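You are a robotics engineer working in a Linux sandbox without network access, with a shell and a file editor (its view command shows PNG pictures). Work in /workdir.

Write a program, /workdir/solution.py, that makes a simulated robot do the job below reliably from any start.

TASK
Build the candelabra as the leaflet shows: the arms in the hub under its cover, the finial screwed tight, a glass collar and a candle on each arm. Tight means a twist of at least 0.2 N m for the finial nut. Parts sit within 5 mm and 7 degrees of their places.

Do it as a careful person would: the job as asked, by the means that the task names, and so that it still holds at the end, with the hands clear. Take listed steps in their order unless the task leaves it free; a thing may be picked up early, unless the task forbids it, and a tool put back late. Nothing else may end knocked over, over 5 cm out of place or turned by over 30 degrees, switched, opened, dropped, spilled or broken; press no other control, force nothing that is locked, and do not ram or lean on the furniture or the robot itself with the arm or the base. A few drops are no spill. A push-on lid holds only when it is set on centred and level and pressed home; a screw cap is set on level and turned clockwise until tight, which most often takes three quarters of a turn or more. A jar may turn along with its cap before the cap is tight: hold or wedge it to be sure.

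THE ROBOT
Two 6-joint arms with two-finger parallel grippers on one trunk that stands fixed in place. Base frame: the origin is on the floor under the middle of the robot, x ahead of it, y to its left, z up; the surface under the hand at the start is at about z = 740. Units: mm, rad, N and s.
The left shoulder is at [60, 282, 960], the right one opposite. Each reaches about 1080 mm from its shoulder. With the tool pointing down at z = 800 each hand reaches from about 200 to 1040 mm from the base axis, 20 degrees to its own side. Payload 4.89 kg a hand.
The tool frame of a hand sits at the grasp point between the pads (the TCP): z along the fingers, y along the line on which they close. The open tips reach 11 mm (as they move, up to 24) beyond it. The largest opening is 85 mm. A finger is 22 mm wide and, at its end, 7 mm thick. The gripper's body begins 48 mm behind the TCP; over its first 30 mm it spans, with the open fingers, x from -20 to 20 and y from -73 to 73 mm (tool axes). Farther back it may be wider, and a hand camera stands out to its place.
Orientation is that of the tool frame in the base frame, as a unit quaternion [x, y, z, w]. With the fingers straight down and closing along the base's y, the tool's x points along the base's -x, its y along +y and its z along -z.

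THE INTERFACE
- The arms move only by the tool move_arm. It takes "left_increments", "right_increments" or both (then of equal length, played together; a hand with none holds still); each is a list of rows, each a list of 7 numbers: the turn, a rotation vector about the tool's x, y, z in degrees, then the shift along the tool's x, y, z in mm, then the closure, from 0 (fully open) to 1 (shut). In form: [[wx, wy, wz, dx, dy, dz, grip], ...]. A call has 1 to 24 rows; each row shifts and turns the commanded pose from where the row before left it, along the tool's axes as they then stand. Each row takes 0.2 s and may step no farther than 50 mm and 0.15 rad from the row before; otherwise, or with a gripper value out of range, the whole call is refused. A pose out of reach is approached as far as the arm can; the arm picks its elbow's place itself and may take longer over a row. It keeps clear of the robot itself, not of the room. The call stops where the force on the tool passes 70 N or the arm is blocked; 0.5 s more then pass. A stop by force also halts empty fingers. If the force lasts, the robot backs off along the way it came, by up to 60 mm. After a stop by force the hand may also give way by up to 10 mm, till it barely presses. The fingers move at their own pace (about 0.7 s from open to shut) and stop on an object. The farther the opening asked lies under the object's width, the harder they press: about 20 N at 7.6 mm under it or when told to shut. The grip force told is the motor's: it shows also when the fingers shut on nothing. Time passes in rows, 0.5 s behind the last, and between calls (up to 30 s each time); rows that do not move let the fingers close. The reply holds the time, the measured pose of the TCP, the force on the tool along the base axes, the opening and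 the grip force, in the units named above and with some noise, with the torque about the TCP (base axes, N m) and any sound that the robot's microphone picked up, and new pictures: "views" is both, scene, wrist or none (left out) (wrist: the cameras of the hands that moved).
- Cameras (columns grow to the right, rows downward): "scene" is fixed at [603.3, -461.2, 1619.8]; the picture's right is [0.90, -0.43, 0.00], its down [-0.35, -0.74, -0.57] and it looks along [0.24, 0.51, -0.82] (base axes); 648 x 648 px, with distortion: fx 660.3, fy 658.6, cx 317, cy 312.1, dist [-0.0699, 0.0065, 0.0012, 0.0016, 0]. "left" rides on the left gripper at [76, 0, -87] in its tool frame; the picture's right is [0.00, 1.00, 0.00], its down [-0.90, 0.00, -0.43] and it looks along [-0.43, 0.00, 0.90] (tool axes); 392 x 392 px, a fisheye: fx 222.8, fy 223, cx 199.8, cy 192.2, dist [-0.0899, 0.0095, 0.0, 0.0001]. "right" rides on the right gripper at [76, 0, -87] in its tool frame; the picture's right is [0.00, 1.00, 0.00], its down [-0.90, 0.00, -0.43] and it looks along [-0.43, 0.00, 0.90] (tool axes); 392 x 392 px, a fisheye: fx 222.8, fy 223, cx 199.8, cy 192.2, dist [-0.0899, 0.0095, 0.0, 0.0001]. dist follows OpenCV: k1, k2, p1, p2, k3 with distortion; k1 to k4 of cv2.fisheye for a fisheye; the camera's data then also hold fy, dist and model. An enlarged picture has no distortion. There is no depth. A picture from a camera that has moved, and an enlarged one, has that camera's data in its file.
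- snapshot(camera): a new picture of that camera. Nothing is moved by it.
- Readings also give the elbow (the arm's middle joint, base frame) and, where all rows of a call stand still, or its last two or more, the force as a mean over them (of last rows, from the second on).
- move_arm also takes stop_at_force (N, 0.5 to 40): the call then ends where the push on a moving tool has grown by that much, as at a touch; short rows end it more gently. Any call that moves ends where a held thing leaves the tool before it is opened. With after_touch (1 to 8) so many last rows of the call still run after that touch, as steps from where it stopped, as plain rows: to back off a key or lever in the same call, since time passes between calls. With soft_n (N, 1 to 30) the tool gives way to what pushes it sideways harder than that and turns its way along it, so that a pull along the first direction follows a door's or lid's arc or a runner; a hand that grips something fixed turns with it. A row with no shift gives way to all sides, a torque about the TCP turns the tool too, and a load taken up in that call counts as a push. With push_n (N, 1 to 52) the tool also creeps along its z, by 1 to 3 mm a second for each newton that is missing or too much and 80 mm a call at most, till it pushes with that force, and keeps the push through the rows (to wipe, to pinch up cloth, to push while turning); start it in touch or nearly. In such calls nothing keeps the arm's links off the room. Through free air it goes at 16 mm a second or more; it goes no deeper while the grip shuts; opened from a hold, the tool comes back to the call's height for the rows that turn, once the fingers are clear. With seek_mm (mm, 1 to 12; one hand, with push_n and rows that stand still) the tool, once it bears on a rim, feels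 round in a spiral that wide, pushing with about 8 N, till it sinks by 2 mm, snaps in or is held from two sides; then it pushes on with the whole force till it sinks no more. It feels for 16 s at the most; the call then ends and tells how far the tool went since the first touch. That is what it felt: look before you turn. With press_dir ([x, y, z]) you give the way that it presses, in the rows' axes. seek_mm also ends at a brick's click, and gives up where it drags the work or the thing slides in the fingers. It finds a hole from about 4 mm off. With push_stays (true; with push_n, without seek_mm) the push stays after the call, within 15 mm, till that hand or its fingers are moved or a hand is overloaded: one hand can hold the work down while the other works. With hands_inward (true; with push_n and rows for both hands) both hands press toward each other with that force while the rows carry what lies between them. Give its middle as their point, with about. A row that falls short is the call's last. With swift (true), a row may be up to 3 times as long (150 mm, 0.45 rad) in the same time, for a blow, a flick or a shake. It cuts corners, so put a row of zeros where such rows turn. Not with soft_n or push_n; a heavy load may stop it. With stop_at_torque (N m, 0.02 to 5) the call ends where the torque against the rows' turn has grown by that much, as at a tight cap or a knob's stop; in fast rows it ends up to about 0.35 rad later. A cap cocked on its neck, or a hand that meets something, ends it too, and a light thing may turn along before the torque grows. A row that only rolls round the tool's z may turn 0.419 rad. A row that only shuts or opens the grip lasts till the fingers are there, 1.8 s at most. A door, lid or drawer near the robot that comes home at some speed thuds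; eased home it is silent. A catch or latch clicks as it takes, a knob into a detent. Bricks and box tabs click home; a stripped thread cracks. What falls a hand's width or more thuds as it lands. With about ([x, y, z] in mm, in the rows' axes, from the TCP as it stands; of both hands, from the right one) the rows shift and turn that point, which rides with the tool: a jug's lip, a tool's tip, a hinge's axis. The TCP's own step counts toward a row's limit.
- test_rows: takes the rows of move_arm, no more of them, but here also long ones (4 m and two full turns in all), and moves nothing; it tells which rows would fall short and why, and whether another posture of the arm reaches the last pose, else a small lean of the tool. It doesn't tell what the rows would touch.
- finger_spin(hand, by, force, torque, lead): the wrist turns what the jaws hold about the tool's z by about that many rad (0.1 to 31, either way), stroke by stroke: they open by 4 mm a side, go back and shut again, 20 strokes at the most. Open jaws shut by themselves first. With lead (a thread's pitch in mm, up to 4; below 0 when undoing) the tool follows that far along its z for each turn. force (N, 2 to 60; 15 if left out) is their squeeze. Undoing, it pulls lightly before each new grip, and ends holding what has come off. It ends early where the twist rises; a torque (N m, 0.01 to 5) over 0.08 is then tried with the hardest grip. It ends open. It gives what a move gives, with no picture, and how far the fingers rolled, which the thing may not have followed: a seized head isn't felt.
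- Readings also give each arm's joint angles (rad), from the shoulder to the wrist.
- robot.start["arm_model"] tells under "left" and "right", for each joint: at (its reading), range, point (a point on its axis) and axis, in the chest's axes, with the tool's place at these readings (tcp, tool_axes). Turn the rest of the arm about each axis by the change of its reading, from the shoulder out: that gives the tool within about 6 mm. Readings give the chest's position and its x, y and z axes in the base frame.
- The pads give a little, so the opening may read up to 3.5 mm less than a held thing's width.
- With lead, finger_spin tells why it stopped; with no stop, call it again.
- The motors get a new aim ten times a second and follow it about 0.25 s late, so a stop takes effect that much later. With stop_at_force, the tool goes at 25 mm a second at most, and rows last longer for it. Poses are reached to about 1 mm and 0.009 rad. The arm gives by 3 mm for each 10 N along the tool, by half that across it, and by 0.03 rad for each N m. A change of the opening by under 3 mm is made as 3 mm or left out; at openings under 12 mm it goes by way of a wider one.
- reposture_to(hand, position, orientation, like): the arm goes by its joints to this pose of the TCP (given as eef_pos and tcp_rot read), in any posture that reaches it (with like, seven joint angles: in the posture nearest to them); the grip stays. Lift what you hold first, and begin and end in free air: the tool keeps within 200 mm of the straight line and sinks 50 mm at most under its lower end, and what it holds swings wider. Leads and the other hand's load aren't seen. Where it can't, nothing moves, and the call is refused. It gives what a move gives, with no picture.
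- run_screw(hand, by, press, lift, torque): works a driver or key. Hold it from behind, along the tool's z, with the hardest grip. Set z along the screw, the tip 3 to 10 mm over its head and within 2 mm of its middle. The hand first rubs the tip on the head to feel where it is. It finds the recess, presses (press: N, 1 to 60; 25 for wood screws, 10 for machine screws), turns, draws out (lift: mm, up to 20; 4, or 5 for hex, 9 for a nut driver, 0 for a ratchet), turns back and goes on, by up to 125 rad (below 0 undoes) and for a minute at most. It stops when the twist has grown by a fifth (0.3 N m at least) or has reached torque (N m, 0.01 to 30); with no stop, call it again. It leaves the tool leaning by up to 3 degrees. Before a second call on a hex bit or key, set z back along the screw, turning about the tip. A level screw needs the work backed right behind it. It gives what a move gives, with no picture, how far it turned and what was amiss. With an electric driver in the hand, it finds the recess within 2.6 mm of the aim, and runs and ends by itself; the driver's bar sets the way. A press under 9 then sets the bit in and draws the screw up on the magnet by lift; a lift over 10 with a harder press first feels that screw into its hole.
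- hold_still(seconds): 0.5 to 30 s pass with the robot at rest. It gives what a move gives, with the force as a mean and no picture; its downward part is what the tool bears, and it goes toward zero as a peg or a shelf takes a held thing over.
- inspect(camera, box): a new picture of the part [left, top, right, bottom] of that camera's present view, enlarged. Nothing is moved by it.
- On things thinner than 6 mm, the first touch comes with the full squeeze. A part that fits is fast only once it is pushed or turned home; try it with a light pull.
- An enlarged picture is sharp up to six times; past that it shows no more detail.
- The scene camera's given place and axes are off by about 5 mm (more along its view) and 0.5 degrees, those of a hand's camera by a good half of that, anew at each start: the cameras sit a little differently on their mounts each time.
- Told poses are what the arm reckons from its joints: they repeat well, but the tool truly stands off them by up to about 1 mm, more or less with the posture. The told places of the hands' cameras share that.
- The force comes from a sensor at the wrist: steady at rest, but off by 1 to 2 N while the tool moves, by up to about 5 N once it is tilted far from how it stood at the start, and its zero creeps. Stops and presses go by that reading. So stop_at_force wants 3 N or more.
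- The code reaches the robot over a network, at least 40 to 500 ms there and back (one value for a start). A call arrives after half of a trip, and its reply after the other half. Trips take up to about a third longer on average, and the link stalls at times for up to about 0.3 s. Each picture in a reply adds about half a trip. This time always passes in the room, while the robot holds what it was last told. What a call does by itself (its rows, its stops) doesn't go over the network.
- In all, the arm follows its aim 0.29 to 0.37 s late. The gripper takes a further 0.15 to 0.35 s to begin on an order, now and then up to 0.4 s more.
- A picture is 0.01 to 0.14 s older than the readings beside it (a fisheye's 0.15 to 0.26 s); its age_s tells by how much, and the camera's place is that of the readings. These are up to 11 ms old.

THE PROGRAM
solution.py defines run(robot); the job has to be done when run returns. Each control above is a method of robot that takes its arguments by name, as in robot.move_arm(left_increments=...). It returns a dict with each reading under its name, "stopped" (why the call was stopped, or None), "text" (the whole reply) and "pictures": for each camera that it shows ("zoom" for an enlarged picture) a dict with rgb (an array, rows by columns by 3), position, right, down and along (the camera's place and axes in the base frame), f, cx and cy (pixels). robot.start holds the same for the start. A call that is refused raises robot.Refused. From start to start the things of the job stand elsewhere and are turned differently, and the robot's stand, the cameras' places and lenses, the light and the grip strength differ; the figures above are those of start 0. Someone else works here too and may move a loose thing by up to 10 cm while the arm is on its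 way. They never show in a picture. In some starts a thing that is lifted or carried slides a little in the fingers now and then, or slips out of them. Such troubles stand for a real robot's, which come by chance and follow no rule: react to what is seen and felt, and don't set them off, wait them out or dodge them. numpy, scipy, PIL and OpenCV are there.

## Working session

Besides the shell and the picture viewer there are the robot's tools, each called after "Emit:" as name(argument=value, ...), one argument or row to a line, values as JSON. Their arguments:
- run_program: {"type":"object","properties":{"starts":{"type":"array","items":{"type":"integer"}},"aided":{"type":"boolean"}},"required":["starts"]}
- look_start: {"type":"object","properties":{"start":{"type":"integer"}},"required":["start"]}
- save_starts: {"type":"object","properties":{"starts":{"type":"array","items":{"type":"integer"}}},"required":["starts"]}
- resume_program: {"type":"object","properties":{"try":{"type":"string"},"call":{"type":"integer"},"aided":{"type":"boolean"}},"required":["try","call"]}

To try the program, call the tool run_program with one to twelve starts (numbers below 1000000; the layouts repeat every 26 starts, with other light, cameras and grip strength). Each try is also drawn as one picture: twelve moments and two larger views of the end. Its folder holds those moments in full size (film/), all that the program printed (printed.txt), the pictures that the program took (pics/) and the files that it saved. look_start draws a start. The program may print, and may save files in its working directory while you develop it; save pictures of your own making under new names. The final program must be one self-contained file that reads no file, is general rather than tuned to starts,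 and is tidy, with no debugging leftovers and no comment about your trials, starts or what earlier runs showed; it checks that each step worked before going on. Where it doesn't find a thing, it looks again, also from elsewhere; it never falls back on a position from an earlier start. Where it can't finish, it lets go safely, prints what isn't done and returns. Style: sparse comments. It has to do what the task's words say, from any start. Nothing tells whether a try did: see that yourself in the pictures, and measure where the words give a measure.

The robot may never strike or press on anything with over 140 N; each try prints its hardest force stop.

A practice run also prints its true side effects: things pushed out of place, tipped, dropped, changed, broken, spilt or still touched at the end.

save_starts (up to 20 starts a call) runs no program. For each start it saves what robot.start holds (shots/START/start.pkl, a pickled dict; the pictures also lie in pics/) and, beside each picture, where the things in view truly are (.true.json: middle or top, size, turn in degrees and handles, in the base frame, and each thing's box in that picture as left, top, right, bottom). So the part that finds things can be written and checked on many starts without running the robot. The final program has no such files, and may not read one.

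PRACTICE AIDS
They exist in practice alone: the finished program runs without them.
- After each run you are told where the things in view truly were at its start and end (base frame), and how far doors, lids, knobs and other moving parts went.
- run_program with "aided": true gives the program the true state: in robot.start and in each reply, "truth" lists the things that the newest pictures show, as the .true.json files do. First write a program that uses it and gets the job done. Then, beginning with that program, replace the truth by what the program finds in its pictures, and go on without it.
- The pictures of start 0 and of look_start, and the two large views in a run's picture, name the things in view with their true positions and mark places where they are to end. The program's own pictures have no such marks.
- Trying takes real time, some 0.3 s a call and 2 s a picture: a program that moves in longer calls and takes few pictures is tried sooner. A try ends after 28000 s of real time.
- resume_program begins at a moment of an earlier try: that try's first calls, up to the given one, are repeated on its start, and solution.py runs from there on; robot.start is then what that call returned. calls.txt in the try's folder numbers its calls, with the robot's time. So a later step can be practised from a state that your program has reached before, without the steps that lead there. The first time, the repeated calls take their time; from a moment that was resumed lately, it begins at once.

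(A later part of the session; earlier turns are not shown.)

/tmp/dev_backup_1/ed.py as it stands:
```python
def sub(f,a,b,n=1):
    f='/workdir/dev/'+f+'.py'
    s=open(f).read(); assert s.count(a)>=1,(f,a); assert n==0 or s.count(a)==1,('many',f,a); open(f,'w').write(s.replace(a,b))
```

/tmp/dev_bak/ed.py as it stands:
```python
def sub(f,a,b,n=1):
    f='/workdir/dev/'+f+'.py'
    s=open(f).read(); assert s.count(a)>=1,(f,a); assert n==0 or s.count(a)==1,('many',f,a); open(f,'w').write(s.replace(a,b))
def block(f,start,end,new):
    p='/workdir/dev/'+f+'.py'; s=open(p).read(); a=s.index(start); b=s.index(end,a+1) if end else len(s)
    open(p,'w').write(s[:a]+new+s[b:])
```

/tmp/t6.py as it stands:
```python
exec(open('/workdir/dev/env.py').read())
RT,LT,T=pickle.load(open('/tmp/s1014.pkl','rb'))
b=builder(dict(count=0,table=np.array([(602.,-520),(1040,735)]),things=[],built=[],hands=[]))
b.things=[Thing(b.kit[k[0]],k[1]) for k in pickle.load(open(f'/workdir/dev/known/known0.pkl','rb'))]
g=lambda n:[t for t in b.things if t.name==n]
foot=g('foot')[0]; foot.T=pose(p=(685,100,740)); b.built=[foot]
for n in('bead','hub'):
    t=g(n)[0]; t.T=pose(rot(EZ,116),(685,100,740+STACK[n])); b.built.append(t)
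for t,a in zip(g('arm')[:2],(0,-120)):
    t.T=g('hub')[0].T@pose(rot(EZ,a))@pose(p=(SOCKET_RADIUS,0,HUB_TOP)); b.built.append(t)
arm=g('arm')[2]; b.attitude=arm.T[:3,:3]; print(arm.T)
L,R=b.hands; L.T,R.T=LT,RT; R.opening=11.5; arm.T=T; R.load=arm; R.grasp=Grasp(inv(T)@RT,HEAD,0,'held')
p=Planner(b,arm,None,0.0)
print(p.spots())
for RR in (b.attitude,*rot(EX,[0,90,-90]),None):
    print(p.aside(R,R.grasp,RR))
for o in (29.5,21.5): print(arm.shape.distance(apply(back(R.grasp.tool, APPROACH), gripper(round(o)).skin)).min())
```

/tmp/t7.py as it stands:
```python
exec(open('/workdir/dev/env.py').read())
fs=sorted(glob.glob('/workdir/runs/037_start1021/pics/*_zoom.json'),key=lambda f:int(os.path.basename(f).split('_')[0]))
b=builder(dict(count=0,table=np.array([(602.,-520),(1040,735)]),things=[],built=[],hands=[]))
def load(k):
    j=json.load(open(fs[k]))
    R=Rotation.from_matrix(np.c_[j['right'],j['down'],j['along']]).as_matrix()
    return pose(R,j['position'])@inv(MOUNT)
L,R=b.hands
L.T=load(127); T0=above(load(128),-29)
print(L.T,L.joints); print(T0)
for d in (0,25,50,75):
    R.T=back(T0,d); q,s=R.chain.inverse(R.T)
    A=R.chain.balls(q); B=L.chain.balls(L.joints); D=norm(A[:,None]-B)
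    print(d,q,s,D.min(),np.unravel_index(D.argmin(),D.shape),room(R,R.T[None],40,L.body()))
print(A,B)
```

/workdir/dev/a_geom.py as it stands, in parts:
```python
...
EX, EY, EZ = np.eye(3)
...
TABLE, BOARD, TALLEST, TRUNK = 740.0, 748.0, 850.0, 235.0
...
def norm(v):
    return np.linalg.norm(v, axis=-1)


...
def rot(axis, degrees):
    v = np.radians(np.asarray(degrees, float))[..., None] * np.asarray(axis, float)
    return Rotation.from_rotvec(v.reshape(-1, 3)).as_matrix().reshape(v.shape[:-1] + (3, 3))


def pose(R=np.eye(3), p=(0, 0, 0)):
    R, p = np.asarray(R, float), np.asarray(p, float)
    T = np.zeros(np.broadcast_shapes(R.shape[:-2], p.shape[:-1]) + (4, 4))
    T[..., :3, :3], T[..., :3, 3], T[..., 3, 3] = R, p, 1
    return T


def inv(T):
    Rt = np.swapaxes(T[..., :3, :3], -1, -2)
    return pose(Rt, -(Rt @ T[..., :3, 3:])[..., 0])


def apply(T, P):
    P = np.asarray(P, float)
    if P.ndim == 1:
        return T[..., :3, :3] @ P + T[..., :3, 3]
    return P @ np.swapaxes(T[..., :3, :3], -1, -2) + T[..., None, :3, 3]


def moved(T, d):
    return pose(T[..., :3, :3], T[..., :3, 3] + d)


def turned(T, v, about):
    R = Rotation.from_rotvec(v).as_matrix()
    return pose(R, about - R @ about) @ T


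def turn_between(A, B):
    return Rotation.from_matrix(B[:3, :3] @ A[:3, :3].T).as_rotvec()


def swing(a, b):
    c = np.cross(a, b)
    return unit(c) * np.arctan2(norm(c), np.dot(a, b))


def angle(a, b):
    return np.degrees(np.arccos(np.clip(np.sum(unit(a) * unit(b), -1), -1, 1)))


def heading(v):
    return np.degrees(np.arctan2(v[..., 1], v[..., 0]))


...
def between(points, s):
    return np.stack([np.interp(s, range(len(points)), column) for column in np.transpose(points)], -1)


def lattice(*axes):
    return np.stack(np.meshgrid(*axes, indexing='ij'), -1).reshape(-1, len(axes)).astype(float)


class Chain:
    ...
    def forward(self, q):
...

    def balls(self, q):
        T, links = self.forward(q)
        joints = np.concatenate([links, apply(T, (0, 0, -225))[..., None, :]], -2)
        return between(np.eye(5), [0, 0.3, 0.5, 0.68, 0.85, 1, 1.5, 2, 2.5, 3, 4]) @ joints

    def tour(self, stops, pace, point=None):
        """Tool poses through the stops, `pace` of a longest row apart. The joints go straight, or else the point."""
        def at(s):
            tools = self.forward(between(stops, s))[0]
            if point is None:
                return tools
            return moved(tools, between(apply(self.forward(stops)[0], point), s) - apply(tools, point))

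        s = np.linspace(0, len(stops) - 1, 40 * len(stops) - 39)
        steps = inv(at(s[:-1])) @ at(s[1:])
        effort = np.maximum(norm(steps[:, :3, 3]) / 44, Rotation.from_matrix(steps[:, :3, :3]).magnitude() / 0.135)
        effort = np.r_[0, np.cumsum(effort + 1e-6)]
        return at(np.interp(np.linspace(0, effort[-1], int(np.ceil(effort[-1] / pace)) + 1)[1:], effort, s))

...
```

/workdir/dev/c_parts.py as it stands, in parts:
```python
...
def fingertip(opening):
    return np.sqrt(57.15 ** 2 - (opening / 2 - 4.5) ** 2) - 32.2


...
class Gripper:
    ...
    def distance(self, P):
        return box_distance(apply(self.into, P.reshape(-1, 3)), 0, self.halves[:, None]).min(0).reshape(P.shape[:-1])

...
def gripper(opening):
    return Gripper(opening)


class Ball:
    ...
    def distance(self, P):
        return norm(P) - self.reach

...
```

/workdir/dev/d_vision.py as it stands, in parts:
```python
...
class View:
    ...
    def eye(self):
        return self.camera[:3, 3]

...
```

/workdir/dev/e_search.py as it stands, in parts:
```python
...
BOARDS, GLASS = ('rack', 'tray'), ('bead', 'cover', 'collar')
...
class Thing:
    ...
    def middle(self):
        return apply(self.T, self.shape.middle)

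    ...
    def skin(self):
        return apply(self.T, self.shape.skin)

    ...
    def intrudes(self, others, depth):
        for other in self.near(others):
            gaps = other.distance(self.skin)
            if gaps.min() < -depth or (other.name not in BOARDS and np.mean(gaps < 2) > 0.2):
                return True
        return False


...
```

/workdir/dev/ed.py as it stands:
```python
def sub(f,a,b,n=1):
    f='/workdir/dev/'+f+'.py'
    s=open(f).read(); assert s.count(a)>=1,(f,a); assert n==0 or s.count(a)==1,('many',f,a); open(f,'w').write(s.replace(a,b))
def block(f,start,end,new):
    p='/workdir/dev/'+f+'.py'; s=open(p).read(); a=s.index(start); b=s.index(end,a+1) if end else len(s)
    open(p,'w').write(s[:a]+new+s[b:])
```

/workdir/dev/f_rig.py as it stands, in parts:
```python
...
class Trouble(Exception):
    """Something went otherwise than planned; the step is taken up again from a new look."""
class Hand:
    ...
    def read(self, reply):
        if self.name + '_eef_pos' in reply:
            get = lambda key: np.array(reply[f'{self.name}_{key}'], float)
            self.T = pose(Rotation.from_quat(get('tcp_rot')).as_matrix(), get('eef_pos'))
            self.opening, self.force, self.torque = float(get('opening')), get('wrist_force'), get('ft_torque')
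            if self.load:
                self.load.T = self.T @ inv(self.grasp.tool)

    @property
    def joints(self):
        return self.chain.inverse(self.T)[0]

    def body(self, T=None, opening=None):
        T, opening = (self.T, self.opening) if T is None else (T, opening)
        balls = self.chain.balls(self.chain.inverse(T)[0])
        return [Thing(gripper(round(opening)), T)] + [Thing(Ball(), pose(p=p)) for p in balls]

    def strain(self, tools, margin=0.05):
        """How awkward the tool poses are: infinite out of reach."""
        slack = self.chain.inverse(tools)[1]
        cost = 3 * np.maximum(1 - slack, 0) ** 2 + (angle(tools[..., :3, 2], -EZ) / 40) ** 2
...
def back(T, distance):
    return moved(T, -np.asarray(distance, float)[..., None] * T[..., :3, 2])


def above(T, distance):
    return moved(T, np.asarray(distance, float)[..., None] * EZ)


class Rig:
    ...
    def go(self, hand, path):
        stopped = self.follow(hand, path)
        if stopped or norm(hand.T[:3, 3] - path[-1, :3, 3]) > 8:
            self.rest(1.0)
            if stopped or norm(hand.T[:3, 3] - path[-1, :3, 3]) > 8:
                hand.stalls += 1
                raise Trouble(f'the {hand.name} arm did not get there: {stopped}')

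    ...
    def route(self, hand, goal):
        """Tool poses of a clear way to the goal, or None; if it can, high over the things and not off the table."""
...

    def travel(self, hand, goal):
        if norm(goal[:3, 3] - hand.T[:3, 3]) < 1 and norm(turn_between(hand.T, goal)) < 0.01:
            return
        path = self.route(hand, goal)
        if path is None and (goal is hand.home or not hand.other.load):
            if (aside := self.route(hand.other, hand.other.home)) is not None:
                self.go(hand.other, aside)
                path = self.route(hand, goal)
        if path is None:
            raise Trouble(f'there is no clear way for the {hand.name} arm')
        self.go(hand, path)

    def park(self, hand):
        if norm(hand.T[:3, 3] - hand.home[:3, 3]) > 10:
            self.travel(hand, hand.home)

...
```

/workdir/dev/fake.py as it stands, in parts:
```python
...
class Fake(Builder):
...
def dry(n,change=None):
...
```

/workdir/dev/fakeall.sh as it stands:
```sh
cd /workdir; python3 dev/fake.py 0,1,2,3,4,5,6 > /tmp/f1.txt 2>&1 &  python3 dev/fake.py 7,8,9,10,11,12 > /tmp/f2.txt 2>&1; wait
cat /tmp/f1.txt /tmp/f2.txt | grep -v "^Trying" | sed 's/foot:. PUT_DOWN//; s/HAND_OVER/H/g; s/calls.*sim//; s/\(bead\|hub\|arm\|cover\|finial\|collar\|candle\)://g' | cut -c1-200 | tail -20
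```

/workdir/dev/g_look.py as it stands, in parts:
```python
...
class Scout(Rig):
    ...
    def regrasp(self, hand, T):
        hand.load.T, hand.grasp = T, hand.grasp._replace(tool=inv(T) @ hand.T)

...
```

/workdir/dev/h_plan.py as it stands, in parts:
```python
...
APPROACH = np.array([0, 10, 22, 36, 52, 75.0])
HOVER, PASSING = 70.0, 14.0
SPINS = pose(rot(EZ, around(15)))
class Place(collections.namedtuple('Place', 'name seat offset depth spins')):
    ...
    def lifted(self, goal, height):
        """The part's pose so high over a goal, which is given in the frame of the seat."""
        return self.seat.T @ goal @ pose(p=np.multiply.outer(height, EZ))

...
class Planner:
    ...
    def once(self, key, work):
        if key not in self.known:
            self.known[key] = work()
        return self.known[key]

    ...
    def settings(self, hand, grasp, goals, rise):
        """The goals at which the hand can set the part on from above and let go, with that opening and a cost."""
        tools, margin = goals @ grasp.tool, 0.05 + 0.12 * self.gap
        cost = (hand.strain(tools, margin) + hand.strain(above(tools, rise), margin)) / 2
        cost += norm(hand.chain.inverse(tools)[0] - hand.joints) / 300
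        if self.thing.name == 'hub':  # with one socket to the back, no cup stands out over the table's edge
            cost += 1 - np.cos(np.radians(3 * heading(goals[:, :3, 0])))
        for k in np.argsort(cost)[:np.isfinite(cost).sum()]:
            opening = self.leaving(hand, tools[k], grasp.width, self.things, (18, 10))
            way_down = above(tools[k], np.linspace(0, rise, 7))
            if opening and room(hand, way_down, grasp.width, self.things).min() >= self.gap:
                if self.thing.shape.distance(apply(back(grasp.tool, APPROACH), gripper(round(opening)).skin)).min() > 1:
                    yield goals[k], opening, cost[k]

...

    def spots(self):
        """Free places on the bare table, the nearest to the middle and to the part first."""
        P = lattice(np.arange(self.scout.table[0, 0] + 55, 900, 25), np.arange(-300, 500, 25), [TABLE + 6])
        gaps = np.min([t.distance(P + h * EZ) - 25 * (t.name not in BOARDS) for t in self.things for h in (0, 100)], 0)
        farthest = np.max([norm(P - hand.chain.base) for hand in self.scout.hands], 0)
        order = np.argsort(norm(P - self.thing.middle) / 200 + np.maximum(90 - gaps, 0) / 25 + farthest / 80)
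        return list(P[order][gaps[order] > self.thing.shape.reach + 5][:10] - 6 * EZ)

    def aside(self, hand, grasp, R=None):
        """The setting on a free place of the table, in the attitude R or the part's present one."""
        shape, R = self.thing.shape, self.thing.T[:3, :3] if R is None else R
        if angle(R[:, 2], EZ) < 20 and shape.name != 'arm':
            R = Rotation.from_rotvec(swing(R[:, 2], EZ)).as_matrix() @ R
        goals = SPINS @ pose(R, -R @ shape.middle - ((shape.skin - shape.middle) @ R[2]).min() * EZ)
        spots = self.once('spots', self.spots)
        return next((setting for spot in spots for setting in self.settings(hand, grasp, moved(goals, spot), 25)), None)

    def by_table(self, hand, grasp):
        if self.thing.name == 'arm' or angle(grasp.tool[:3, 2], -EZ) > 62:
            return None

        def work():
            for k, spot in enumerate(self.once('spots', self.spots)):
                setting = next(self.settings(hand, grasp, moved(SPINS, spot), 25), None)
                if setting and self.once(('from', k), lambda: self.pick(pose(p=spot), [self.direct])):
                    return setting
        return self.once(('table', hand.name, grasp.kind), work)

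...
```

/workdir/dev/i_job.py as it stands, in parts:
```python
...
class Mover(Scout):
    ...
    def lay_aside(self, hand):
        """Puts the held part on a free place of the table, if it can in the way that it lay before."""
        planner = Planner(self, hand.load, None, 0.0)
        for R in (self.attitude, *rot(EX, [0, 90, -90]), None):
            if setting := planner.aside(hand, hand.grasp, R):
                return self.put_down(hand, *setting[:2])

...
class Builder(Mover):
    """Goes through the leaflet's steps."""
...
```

View /workdir/m1.png

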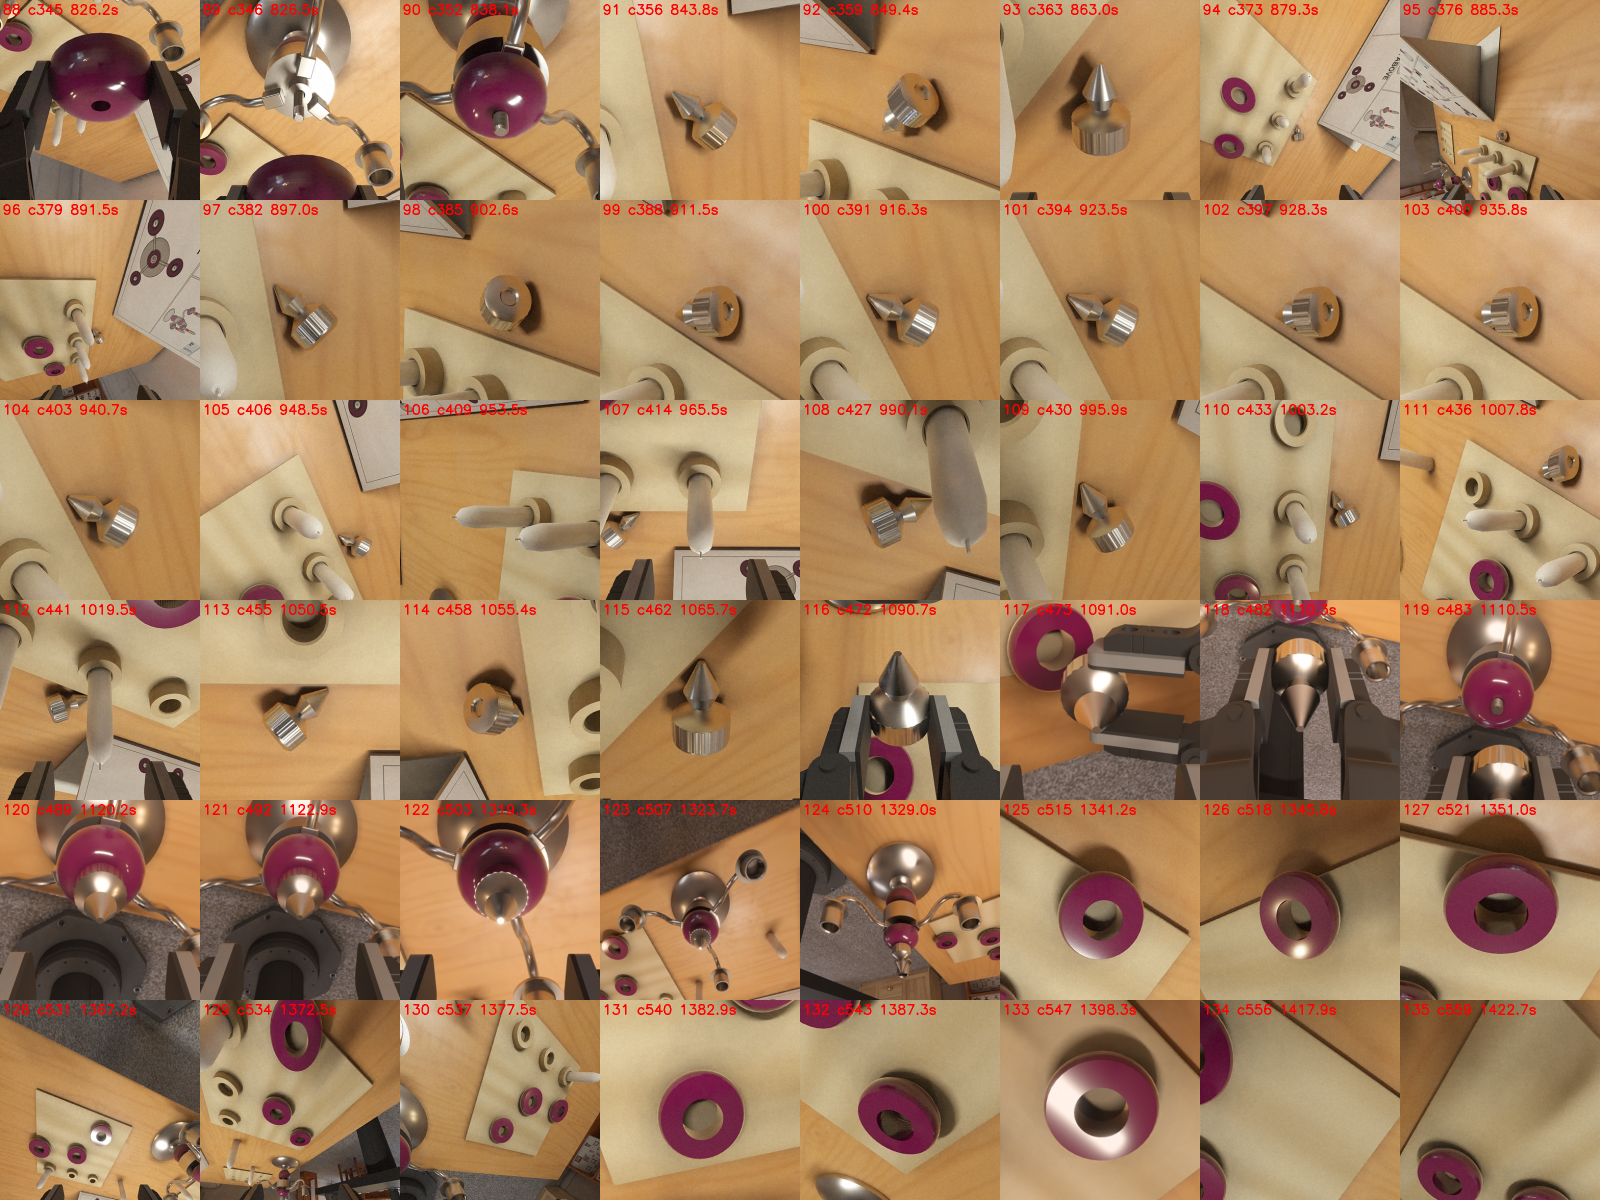

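```bash
cd /workdir && python3 - <<'E'
import sys; sys.path.insert(0,'dev')
from ed import *
block('a_geom','    def balls(self, q):','    def tour(','''    def balls(self, q):
        """Points along the links. The upper arm runs as far aside of the forearm as the hand does."""
        T, links = self.forward(q)
        joints = np.concatenate([links, apply(T, (0, 0, -225))[..., None, :]], -2)
        upper = np.array([(0.6, -1, 1, 0, 0), (0.8, -1, 1, 0, 0), (1, -1, 1, 0, 0), (1, -0.5, 0.5, 0, 0)])
        lower = between(np.eye(5), [0, 0.3, 0.5, 0.68, 0.85, 1, 1.5, 2, 2.5, 3, 4])
        return self.base + np.r_[upper, lower] @ (joints - self.base)

''')
block('h_plan','    def spots(self):','    def aside(','''    def spots(self):
        """Free places on the bare table: the handiest ones, then others from all over it."""
        low, high = self.scout.table + [(55, 75), (-65, -75)]
        P = lattice(np.arange(low[0], high[0], 25), np.arange(low[1], high[1], 25), [TABLE + 6])
        gaps = np.min([t.distance(P + h * EZ) - 25 * (t.name not in BOARDS) for t in self.things for h in (0, 100)], 0)
        leeway = np.minimum(gaps, P[:, 0] - self.scout.table[0, 0])
        farthest = np.max([norm(P - hand.chain.base) for hand in self.scout.hands], 0)
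        order = np.argsort(norm(P - self.thing.middle) / 200 + np.maximum(90 - leeway, 0) / 25 + farthest / 80)
        spots = []
        for spot in P[order][gaps[order] > self.thing.shape.reach + 5] - 6 * EZ:
            if len(spots) < 6 or norm(spots - spot).min() > 60:
                spots.append(spot)
        return spots

''')
block('f_rig','    def travel(self, hand, goal):','    def park(','''    def travel(self, hand, goal):
        """Takes the tool to the goal. If the way is shut or the arms have stalled, the other one goes home first."""
        if norm(goal[:3, 3] - hand.T[:3, 3]) < 1 and norm(turn_between(hand.T, goal)) < 0.01:
            return
        path, other = self.route(hand, goal), hand.other
        stalled = (hand.stalls + other.stalls) % 2 and not other.load
        if not other.parked and (stalled or path is None and (goal is hand.home or not other.load)):
            if (aside := self.route(other, other.home)) is not None:
                self.go(other, aside)
                path = self.route(hand, goal)
        if path is None:
            raise Trouble(f'there is no clear way for the {hand.name} arm')
        self.go(hand, path)

''')
sub('f_rig','''        if norm(hand.T[:3, 3] - hand.home[:3, 3]) > 10:
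            self.travel(hand, hand.home)''','''        if not hand.parked:
            self.travel(hand, hand.home)''')
sub('f_rig','''    def body(self, T=None, opening=None):''','''    @property
    def parked(self):
        return norm(self.T[:3, 3] - self.home[:3, 3]) < 10

    def body(self, T=None, opening=None):''')
E
grep -n "travel(" dev/[f-i]_*.py; python3 /tmp/t7.py | head -14; python3 /tmp/t6.py
```

```text
dev/f_rig.py:189:    def travel(self, hand, goal):
dev/f_rig.py:205:            self.travel(hand, hand.home)
dev/f_rig.py:222:        self.travel(hand, tool)
dev/g_look.py:32:                self.travel(hand, tool)
dev/i_job.py:47:        self.travel(hand, back(thing.T @ grasp.tool, APPROACH[-1]))
dev/i_job.py:68:        self.travel(hand, above(goal @ hand.grasp.tool, 25))
dev/i_job.py:85:        self.travel(giver, meeting @ giver.grasp.tool)
dev/i_job.py:87:        self.travel(taker, back(thing.T @ grasp.tool, APPROACH[-1]))
dev/i_job.py:282:        self.travel(hand, place.lifted(spin, place.depth + HOVER) @ hand.grasp.tool)
dev/i_job.py:395:        self.travel(hand, back(place.lifted(spin, height) @ grasp.tool, APPROACH[-1]))
[[  0.57  -0.08  -0.82 683.8 ]
 [ -0.71  -0.56  -0.43 255.22]
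 [ -0.43   0.82  -0.37 960.94]
 [  0.     0.     0.     1.  ]] [ -5.25  63.79  26.9   24.25  69.15 126.11]
[[ -0.78   0.57   0.24 600.61]
 [  0.55   0.82  -0.17 172.76]
 [ -0.29   0.    -0.96 943.58]
 [  0.     0.     0.     1.  ]]
0 [ 42.95  45.48  57.71 106.89 106.64  77.29] 1.8251060208728587 142.68743051143784 (np.int64(13), np.int64(2)) [17.69]
25 [ 43.47  44.64  55.6  103.78 106.67  77.84] 1.6824387528085958 142.14971009346263 (np.int64(14), np.int64(2)) [17.15]
50 [ 43.99  44.    53.16 100.54 106.7   78.38] 1.5238578078313525 143.36284908394148 (np.int64(14), np.int64(2)) [18.36]
75 [ 44.52  43.57  50.36  97.16 106.73  78.93] 1.3498731283956023 148.8263179524188 (np.int64(14), np.int64(2)) [10.64]
[[  90.86 -200.51 1144.75]
 [ 132.64 -159.43 1206.33]
[[  0.26  -0.11   0.96 921.36]
 [ -0.96  -0.14   0.24 477.32]
 [  0.11  -0.98  -0.14 752.35]
 [  0.     0.     0.     1.  ]]
[array([907.,  55., 740.]), array([907.,  30., 740.]), array([907.,  80., 740.]), array([832., 205., 740.]), array([882., 180., 740.]), array([907., 105., 740.]), array([ 682., -395.,  740.]), array([ 757., -395.,  740.]), array([ 832., -420.,  740.]), array([ 932., -370.,  740.]), array([ 907., -445.,  740.]), array([707., 605., 740.]), array([782., 605., 740.]), array([857., 605., 740.]), array([657., 655., 740.]), array([932., 605., 740.])]
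None
(array([[  0.71,  -0.71,   0.  , 874.12],
       [  0.71,   0.71,   0.  ,  22.12],
       [  0.  ,   0.  ,   1.  , 765.5 ],
       [  0.  ,   0.  ,   0.  ,   1.  ]]), 29.5, np.float64(1.2523367008568072))
None
None
(array([[  -0.95,    0.27,   -0.18,  727.22],
       [  -0.27,   -0.96,   -0.03, -382.41],
       [  -0.18,    0.02,    0.98,  775.79],
       [   0.  ,    0.  ,    0.  ,    1.  ]]), 29.5, np.float64(0.21916037345880743))
8.69939817478042
4.705579367781226
```

```bash
cd /workdir && cat > dev/fake2.py <<'E'
"""dry run in which every part slides in the fingers once over its place and has to be laid aside"""
import sys
args=sys.argv[1:]; sys.argv=sys.argv[:1]
exec(open('/workdir/dev/fake.py').read())
RNG=np.random.default_rng(int(args[1]) if args[1:] else 0)
_set_on=Builder.set_on
def set_on(self,hand,place,goal,opening):
    t=hand.load
    if getattr(t,'slid',False): return _set_on(self,hand,place,goal,opening)
    t.slid=True; self.troubles=-1
    spin=inv(place.seat.T)@goal
    self.travel(hand, place.lifted(spin, place.depth + HOVER) @ hand.grasp.tool)
    ax=hand.T[:3,:3]; pivot=apply(hand.T,(fingertip(hand.grasp.width)-6)*EZ)
    T=moved(turned(t.T,RNG.normal()*0.25*ax[:,1],pivot),ax@[RNG.normal()*3,0,RNG.uniform(-7,3)])
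    self.regrasp(hand,T); hand.grasp=hand.grasp._replace(kind='loose')
    t0=time.time(); self.lay_aside(hand)
    if hand.load: self.events.append(f'**NOASIDE {t.name} {hand.name}**'); raise SystemExit
    self.events.append(f'@{t.middle[0]:.0f},{t.middle[1]:.0f}'+(f' {time.time()-t0:.0f}s' if time.time()-t0>4 else ''))
    if t.name=='arm' and angle(t.T[:3,2],EZ)<50:
        R=rot(EZ,heading(t.T[:3,0]))@rot(EY,-5)@rot(EX,RNG.choice([-86,86])); m=t.middle
        t.T=pose(R,m-R@t.shape.middle); t.T=above(t.T,TABLE-t.skin[:,2].min())
    raise Trouble('x')
Fake.set_on=set_on
for n in map(int,args[0].split(',')): dry(n)
E
nproc; (python3 dev/fake2.py 0,1,2,3,4,5,6 > /tmp/g1.txt 2>&1 & python3 dev/fake2.py 7,8,9,10,11,12 > /tmp/g2.txt 2>&1; wait); cat /tmp/g1.txt /tmp/g2.txt | grep -v ^Trying | sed 's/PUT_DOWN //g; s/HAND_OVER/H/g; s/!!x //g; s/<[^>]*>//g; s/  */ /g'
```

```text
2
0 HALT 8 24s calls 458 pics 118 sim 935 foot:l low17 bead:l @657,-45 bead:r hub:l @882,55 hub:l arm:l @882,55 arm:l H @682,-395 arm:r H arm:l H arm:l H @682,-395 arm:r H cover:r @882,30 cover:l finial:r H @882,30 finial:l finial:l collar:l **NOASIDE collar left**
1 HALT 6 14s calls 311 pics 83 sim 619 foot:l low18 bead:l @882,80 bead:l hub:l @882,80 hub:l arm:l @882,80 arm:l @807,205 arm:l H @707,-420 arm:r H arm:l H arm:l H cover:r **NOASIDE cover right**
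2 HALT 1 3s calls 61 pics 24 sim 114 foot:l low20 bead:l H **NOASIDE bead right**
3 HALT 7 31s calls 371 pics 96 sim 735 foot:l low17 bead:l @882,205 bead:l hub:l @882,205 hub:l arm:l @882,205 arm:l H @682,-320 arm:r H arm:l H arm:l H @682,-320 arm:r H cover:l @782,105 cover:l !!there is no clear way for the left arm cover:l finial:r H **NOASIDE finial left**
4 HALT 9 30s calls 498 pics 134 sim 994 foot:l low20 bead:l @657,5 bead:r hub:l @857,105 hub:l arm:l H @882,105 arm:l H @682,-370 arm:r H arm:l H arm:l H @682,-370 arm:r H cover:r @682,-370 cover:r finial:r H @882,55 finial:l collar:l @732,5 5s collar:l collar:r **NOASIDE collar right**
5 HALT 3 10s calls 194 pics 53 sim 404 foot:r low17 bead:l H @657,55 bead:l hub:l @657,55 hub:l arm:l H @857,5 arm:l H **NOASIDE arm right**
6 ok 14 25s calls 650 pics 168 sim 1294 foot:l low21 bead:l @857,155 bead:l hub:l @857,155 hub:l arm:l @857,155 arm:l @682,-245 arm:l @832,305 arm:r H arm:l H arm:l H cover:l @682,-245 cover:r finial:r H @657,30 finial:l collar:l @657,5 collar:l collar:r @657,5 collar:l collar:r @657,5 collar:l candle:r @707,-270 candle:l candle:r @682,-245 candle:l candle:l @682,-245 candle:r
7 HALT 8 24s calls 428 pics 114 sim 818 foot:l low20 bead:l @857,55 bead:l hub:l @857,55 hub:l arm:l @857,55 arm:l @832,205 arm:l @682,605 arm:l H arm:l H arm:l H cover:r @782,5 cover:l finial:r H @757,5 finial:l collar:r @832,30 collar:r **NOASIDE collar right**
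8 HALT 6 16s calls 320 pics 83 sim 660 foot:l low16 bead:l @857,5 bead:l hub:l @857,5 hub:l arm:l @857,5 arm:l H @832,155 arm:l H arm:r H arm:l H @732,-420 arm:r H cover:r **NOASIDE cover right**
9 HALT 7 22s calls 359 pics 92 sim 729 foot:l low21 bead:l @657,-45 bead:r hub:l @857,55 hub:l arm:l @857,55 arm:l @832,205 arm:l H arm:l H arm:l H @807,230 arm:l H cover:r @782,5 cover:l finial:r H **NOASIDE finial left**
10 HALT 9 34s calls 478 pics 132 sim 936 foot:l low18 bead:l @857,55 bead:l hub:l @857,55 hub:l arm:l @857,55 arm:l @857,205 arm:l H @707,-420 arm:r H arm:l H arm:l H cover:r @707,-20 cover:l finial:r H @707,-20 finial:r collar:r @782,5 collar:r collar:r **NOASIDE collar right**
11 HALT 6 14s calls 300 pics 85 sim 575 foot:l low16 bead:l @857,55 bead:l hub:l @857,55 hub:l arm:l @857,55 arm:l @857,230 arm:l @707,-395 arm:r H arm:l H arm:l H cover:r **NOASIDE cover right**
12 ok 14 30s calls 675 pics 178 sim 1326 foot:l low20 bead:l @857,5 bead:l hub:l @857,5 hub:l arm:l @857,5 arm:l H @832,155 arm:l H @757,-445 arm:r H arm:l H arm:r H cover:r @757,-45 cover:r finial:r H @757,-45 finial:r collar:r @857,-20 collar:r collar:r @757,-45 collar:r collar:r @757,-45 collar:r candle:r @782,-45 candle:l candle:r @782,-45 candle:r candle:r @782,-45 candle:r
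```

```bash
cd /workdir && python3 - <<'E'
import sys; sys.path.insert(0,'dev')
from ed import *
block('h_plan','    def aside(self','    def by_table(','''    def aside(self, hand, grasp, R=None, drop=0.0):
        """The setting on a free place of the table, in the attitude R or the part's present one. Where the fingers
        stand out below the part, it may be let go from so high."""
        shape, R = self.thing.shape, self.thing.T[:3, :3] if R is None else R
        if angle(R[:, 2], EZ) < 20 and shape.name != 'arm':
            R = Rotation.from_rotvec(swing(R[:, 2], EZ)).as_matrix() @ R
        claws, bottom = [gripper(round(grasp.width + more)) for more in (0, 4, 10)], (shape.skin @ R[2]).min()
        lowest = min(bottom, *[(apply(grasp.tool, claw.skin) @ R[2] - claw.room).min() - 0.3 for claw in claws])
        if bottom - lowest > drop:
            return None
        goals = SPINS @ pose(R, -R @ shape.middle * [1, 1, 0] - lowest * EZ)
        spots = self.once('spots', self.spots)
        return next((setting for spot in spots for setting in self.settings(hand, grasp, moved(goals, spot), 25)), None)

''')
sub('h_plan','''                if self.thing.shape.distance(apply(back(grasp.tool, APPROACH), gripper(round(opening)).skin)).min() > 1:
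                    yield''','''                fingers = apply(back(grasp.tool, APPROACH), gripper(round(opening)).skin)
                if not self.place or self.thing.shape.distance(fingers).min() > 1:
                    yield''')
sub('i_job','''        for R in (self.attitude, *rot(EX, [0, 90, -90]), None):
            if setting := planner.aside(hand, hand.grasp, R):''','''        for drop, R in itertools.product((10, 30), (self.attitude, *rot(EX, [0, 90, -90]), None)):
            if setting := planner.aside(hand, hand.grasp, R, drop):''')
E
cat > dev/fake2all.sh <<'E'
cd /workdir; (python3 dev/fake2.py 0,1,2,3,4,5,6 $1 > /tmp/g1.txt 2>&1 & python3 dev/fake2.py 7,8,9,10,11,12 $1 > /tmp/g2.txt 2>&1; wait); cat /tmp/g1.txt /tmp/g2.txt | grep -v ^Trying | sed 's/PUT_DOWN //g; s/HAND_OVER/H/g; s/!!x //g; s/<[^>]*>//g; s/  */ /g; s/calls.*sim//; s/@[-0-9,]* //g; s/\(bead\|hub\|arm\|cover\|finial\|collar\|candle\)://g'
E
sh dev/fake2all.sh 0;  sh dev/fake2all.sh 1
```

```text
0 ok 14 25s  1394 foot:l low17 l r l l l l H r H l H l H r H r l r H l l l l r r r r r r r r r r
1 ok 14 27s  1267 foot:l low18 l l l l l l l H r H l H l H r l r H l r r r r r r l l r l r r
2 ok 14 33s  1384 foot:l low20 l H r l l l l H r H l H r H l H r r r H r l l r l r r r l r l r l
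3 ok 14 36s  1366 foot:l low17 l l l l l l H r H l H l H r H l l !!there is no clear way for the left arm l r H l l l l l r r r l r r r r
4 ok 14 25s  1419 foot:l low20 l r l l l H l H r H l H l H r H r l r H l l l r l r r r l r l r r
5 HALT 3 8s  399 foot:r low17 l H l l l l H l H **NOASIDE arm right**
6 ok 14 23s  1285 foot:l low21 l l l l l l l r H l H l H l r r H l l l r l r l r l r l l r
7 ok 14 25s  1277 foot:l low20 l l l l l l l l H l H l H r l r H l r r r r r l r r r r r l
8 ok 14 29s  1341 foot:l low16 l l l l l l H l H l H l H r H r r r H r r r l r r r r l r l r r
9 ok 14 23s  1298 foot:l low21 l r l l l l l H l H l H r H r l r H l r l r l r r r r l r l l 
10 ok 14 34s  1312 foot:l low18 l l l l l l l H r H l H l H r r r H r r l r l r r r l r l r l
11 ok 14 31s  1284 foot:l low16 l l l l l l l r H l H r H r l r H l l l r l r r r l r l r l
12 ok 14 27s  1347 foot:l low20 l l l l l l H r H l H r H r H r r r H r r r l r r r r l r r r r
0 ok 14 26s  1391 foot:l low17 l r l l l l H l H l H l H r H r l r H l l l l r l r r r r r r r r
1 ok 14 32s  1308 foot:l low18 l l l l l l l H r H l H l H r l r H l r r l r r r l l r r r l
2 ok 14 37s  1406 foot:l low20 l H r l l l l H l H r H l H l H r r r H r l l r l r r r l r l r l
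3 ok 14 35s  1355 foot:l low17 l l l l l l H r H l H l H r H l l !!there is no clear way for the left arm l r H l l l l l r r r l r r r r
4 ok 14 29s  1436 foot:l low20 l r l l l H l H r H l H l H r H r l r H l l l r l r r l l r l r l
5 HALT 3 8s  377 foot:r low17 l H l l l l H l H **NOASIDE arm right**
6 ok 14 26s  1305 foot:l low21 l l l l l l l r H l H l H l r r H l l l r l r l r l r l l r
7 ok 14 24s  1257 foot:l low20 l l l l l l l l H l H l H r l r H l r r r r r r r r r r r l
8 ok 14 32s  1347 foot:l low16 l l l l l l H r H r H l H l H r r r H r r r l r r r r l r r r r
9 ok 14 26s  1320 foot:l low21 l r l l l l l H l H l H r H r l r H l r l r l r r r r r r r r
10 ok 14 34s  1294 foot:l low18 l l l l l l l H r H l H l H r r r H r r l r l r r r l r l r l
11 ok 14 33s  1296 foot:l low16 l l l l l l l r H l H l H r l r H l l l r l r r r l r l r l
12 ok 14 30s  1318 foot:l low20 l l l r l l H r H l H r H r H r r r H r r r l r r r r l r r r r
```

```bash
cd /workdir && grep -n "class Thing" -A42 dev/[b-e]_*.py | cut -d- -f3- | cut -c1-130
```

```text
dev/e_search.py:89:class Thing:
    def __init__(self, shape, T):
        self.shape, self.name, self.T = shape, shape.name, T
        self.score, self.lost, self.seat = 0.0, False, None

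    @property
    def middle(self):
        return apply(self.T, self.shape.middle)

    @property
    def skin(self):
        return apply(self.T, self.shape.skin)

    def distance(self, P):
        return self.shape.distance(apply(inv(self.T), P))

    def near(self, others, gap=0.0):
        middle, reach = self.middle, self.shape.reach + gap
        return [o for o in others if o is not self and norm(o.middle - middle) < o.shape.reach + reach]

    def intrudes(self, others, depth):
        for other in self.near(others):
            gaps = other.distance(self.skin)
            if gaps.min() < -depth or (other.name not in BOARDS and np.mean(gaps < 2) > 0.2):
                return True
        return False


class Group:
    """Things that are fitted as one shape, in the frame of the base."""

    def __init__(self, things):
        self.things, self.middle = things, np.mean([thing.middle for thing in things], 0)

    def edges(self, eye, spacing):
        found = []
        for thing in self.things:
            P, N, weight, outline = thing.shape.edges(apply(inv(thing.T), eye), spacing)
            P, N, seen = apply(thing.T, P), N @ thing.T[:3, :3].T, np.ones(len(P), bool)
            for other in thing.near(self.things, 200):
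                seen &= ~other.shape.covers(apply(inv(other.T), eye), apply(inv(other.T), P))
            found.append((P[seen], N[seen], weight[seen], outline[seen]))
        return [np.concatenate(column) for column in zip(*found)]
```

```bash
cd /workdir && python3 - <<'E'
import sys; sys.path.insert(0,'dev')
from ed import *
block('h_plan','    def spots(self):','    def aside(','''    def spots(self):
        """Free places on the bare table: the handiest ones, then others from all over it, then the cramped ones."""
        low, high = self.scout.table + [(55, 75), (-65, -75)]
        P = lattice(np.arange(low[0], high[0], 25), np.arange(low[1], high[1], 25), [TABLE + 6])
        gaps = np.min([t.distance(P + h * EZ) - 25 * (t.name not in BOARDS) for t in self.things for h in (0, 100)], 0)
        leeway = np.minimum(gaps, P[:, 0] - self.scout.table[0, 0])
        farthest = np.max([norm(P - hand.chain.base) for hand in self.scout.hands], 0)
        order = np.argsort(norm(P - self.thing.middle) / 200 + np.maximum(90 - leeway, 0) / 25 + farthest / 80 +
                           20 * (gaps < self.thing.shape.reach + 5))
        spots = []
        for spot in P[order][gaps[order] > 20] - 6 * EZ:
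            if len(spots) < 6 or norm(spots - spot).min() > 60:
                spots.append(spot)
        return spots

    def on_table(self, hand, grasp, goals):
        settings = self.settings(hand, grasp, goals, 25)
        return next((s for s in settings if not Thing(self.thing.shape, s[0]).intrudes(self.things, -8)), None)

''')
sub('h_plan','''        spots = self.once('spots', self.spots)
        return next((setting for spot in spots for setting in self.settings(hand, grasp, moved(goals, spot), 25)), None)
''','''        settings = (self.on_table(hand, grasp, moved(goals, spot)) for spot in self.once('spots', self.spots))
        return next(filter(None, settings), None)
''')
sub('h_plan','''            for k, spot in enumerate(self.once('spots', self.spots)):
                setting = next(self.settings(hand, grasp, moved(SPINS, spot), 25), None)
''','''            for k, spot in enumerate(self.once('spots', self.spots)[:12]):
                setting = self.on_table(hand, grasp, moved(SPINS, spot))
''')
E
sh dev/fake2all.sh 0;  sh dev/fake2all.sh 2; grep "^5 " /tmp/g1.txt
```

```text
0 ok 14 27s  1394 foot:l low17 l r l l l l H r H l H l H r H r l r H l l l l r r r r r r r r r r
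1 ok 14 27s  1267 foot:l low18 l l l l l l l H r H l H l H r l r H l r r r r r r l l r l r r
2 ok 14 33s  1384 foot:l low20 l H r l l l l H r H l H r H l H r r r H r l l r l r r r l r l r l
3 ok 14 39s  1366 foot:l low17 l l l l l l H r H l H l H r H l l !!there is no clear way for the left arm l r H l l l l l r r r l r r r r
4 ok 14 27s  1420 foot:l low20 l r l l l H l H r H l H l H r H r l r H l l l r l r l r l r l r r
5 ok 14 34s  1443 foot:r low17 l H l l l l H l H l H l H l H l H r l r H l r r l l r l r r r l r r
6 ok 14 21s  1307 foot:l low21 l l l l l l l r H l H l H l r r H l l l r l r l r l r l l r
7 ok 14 27s  1290 foot:l low20 l l l l l l l l H l H l H r l r H l r r r r r l r r r r r l
8 ok 14 29s  1341 foot:l low16 l l l l l l H l H l H l H r H r r r H r r r l r r r r l r l r r
9 ok 14 25s  1298 foot:l low21 l r l l l l l H l H l H r H r l r H l r l r l r r r r l r l l 
10 ok 14 34s  1312 foot:l low18 l l l l l l l H r H l H l H r r r H r r l r l r r r l r l r l
11 ok 14 30s  1284 foot:l low16 l l l l l l l r H l H r H r l r H l l l r l r r r l r l r l
12 ok 14 27s  1347 foot:l low20 l l l l l l H r H l H r H r H r r r H r r r l r r r r l r r r r
0 ok 14 26s  1391 foot:l low17 l r l l l l H r H l H l H r H r l r H l l l l r r r r r r r l r r
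1 ok 14 24s  1306 foot:l low18 l l l l l l l H r H l H l H r l r H l r r l r r r l l r r r r
2 ok 14 27s  1337 foot:l low20 l H r l l l l H r H l H r H l H r r r H r l l r l r r r l r l r l
3 ok 14 33s  1317 foot:l low17 l l l l l l H r H l H l H r H l l !!there is no clear way for the left arm l r H l l l l l r r r l r r r r
4 ok 14 29s  1412 foot:l low20 l r l l l H l H r H l H l H r H r l r H l l r l r l l r l r l r r
5 ok 14 37s  1413 foot:r low17 l H l l l l H l H l H l H l H r H r l r H l r r l l r l r r r l r r
6 ok 14 21s  1269 foot:l low21 l l l l l l l r H l H l H l r r H l l l r l r l r l r l l r
7 ok 14 26s  1326 foot:l low20 l l l l l l l l H l H l H r l r H l r r r r r l r r r r l l 
8 ok 14 25s  1333 foot:l low16 l l l l l l H l H r H l H r H r r r H r r r l r r r r l r r r r
9 ok 14 25s  1353 foot:l low21 l r l l l l l H l H l H l H r l r H l r l r r r r r r r r r r
10 ok 14 30s  1298 foot:l low18 l l l l l l l H r H l H l H r l r H r r l r l r r r l r l r l
11 ok 14 27s  1272 foot:l low16 l l l l l l l r H l H l H r l r H l l l r l r r r l r l r l
12 ok 14 27s  1277 foot:l low20 l l l l l l H l H l H r H r H r r r H r r r l r r r r l r r r r
5 ok 14 37s calls 694 pics 176 sim 1413 foot:r low17 PUT_DOWN bead:l HAND_OVER PUT_DOWN @657,55 !!x bead:l hub:l PUT_DOWN @657,55 !!x hub:l arm:l HAND_OVER PUT_DOWN @857,5 !!x arm:l HAND_OVER PUT_DOWN @657,55 !!x arm:l HAND_OVER arm:l HAND_OVER arm:l HAND_OVER PUT_DOWN @807,30 !!x arm:r HAND_OVER cover:r PUT_DOWN @807,30 !!x cover:l finial:r HAND_OVER PUT_DOWN @807,30 !!x finial:l collar:r PUT_DOWN @807,30 !!x collar:r PUT_DOWN @657,105 !!x collar:l collar:l collar:r PUT_DOWN <collar1/2 x642 z977> @732,55 !!x collar:l candle:r PUT_DOWN @782,30 !!x candle:r candle:r PUT_DOWN @782,30 !!x candle:l candle:r PUT_DOWN <candle1/2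 x648 z1015> @782,30 !!x candle:r
```

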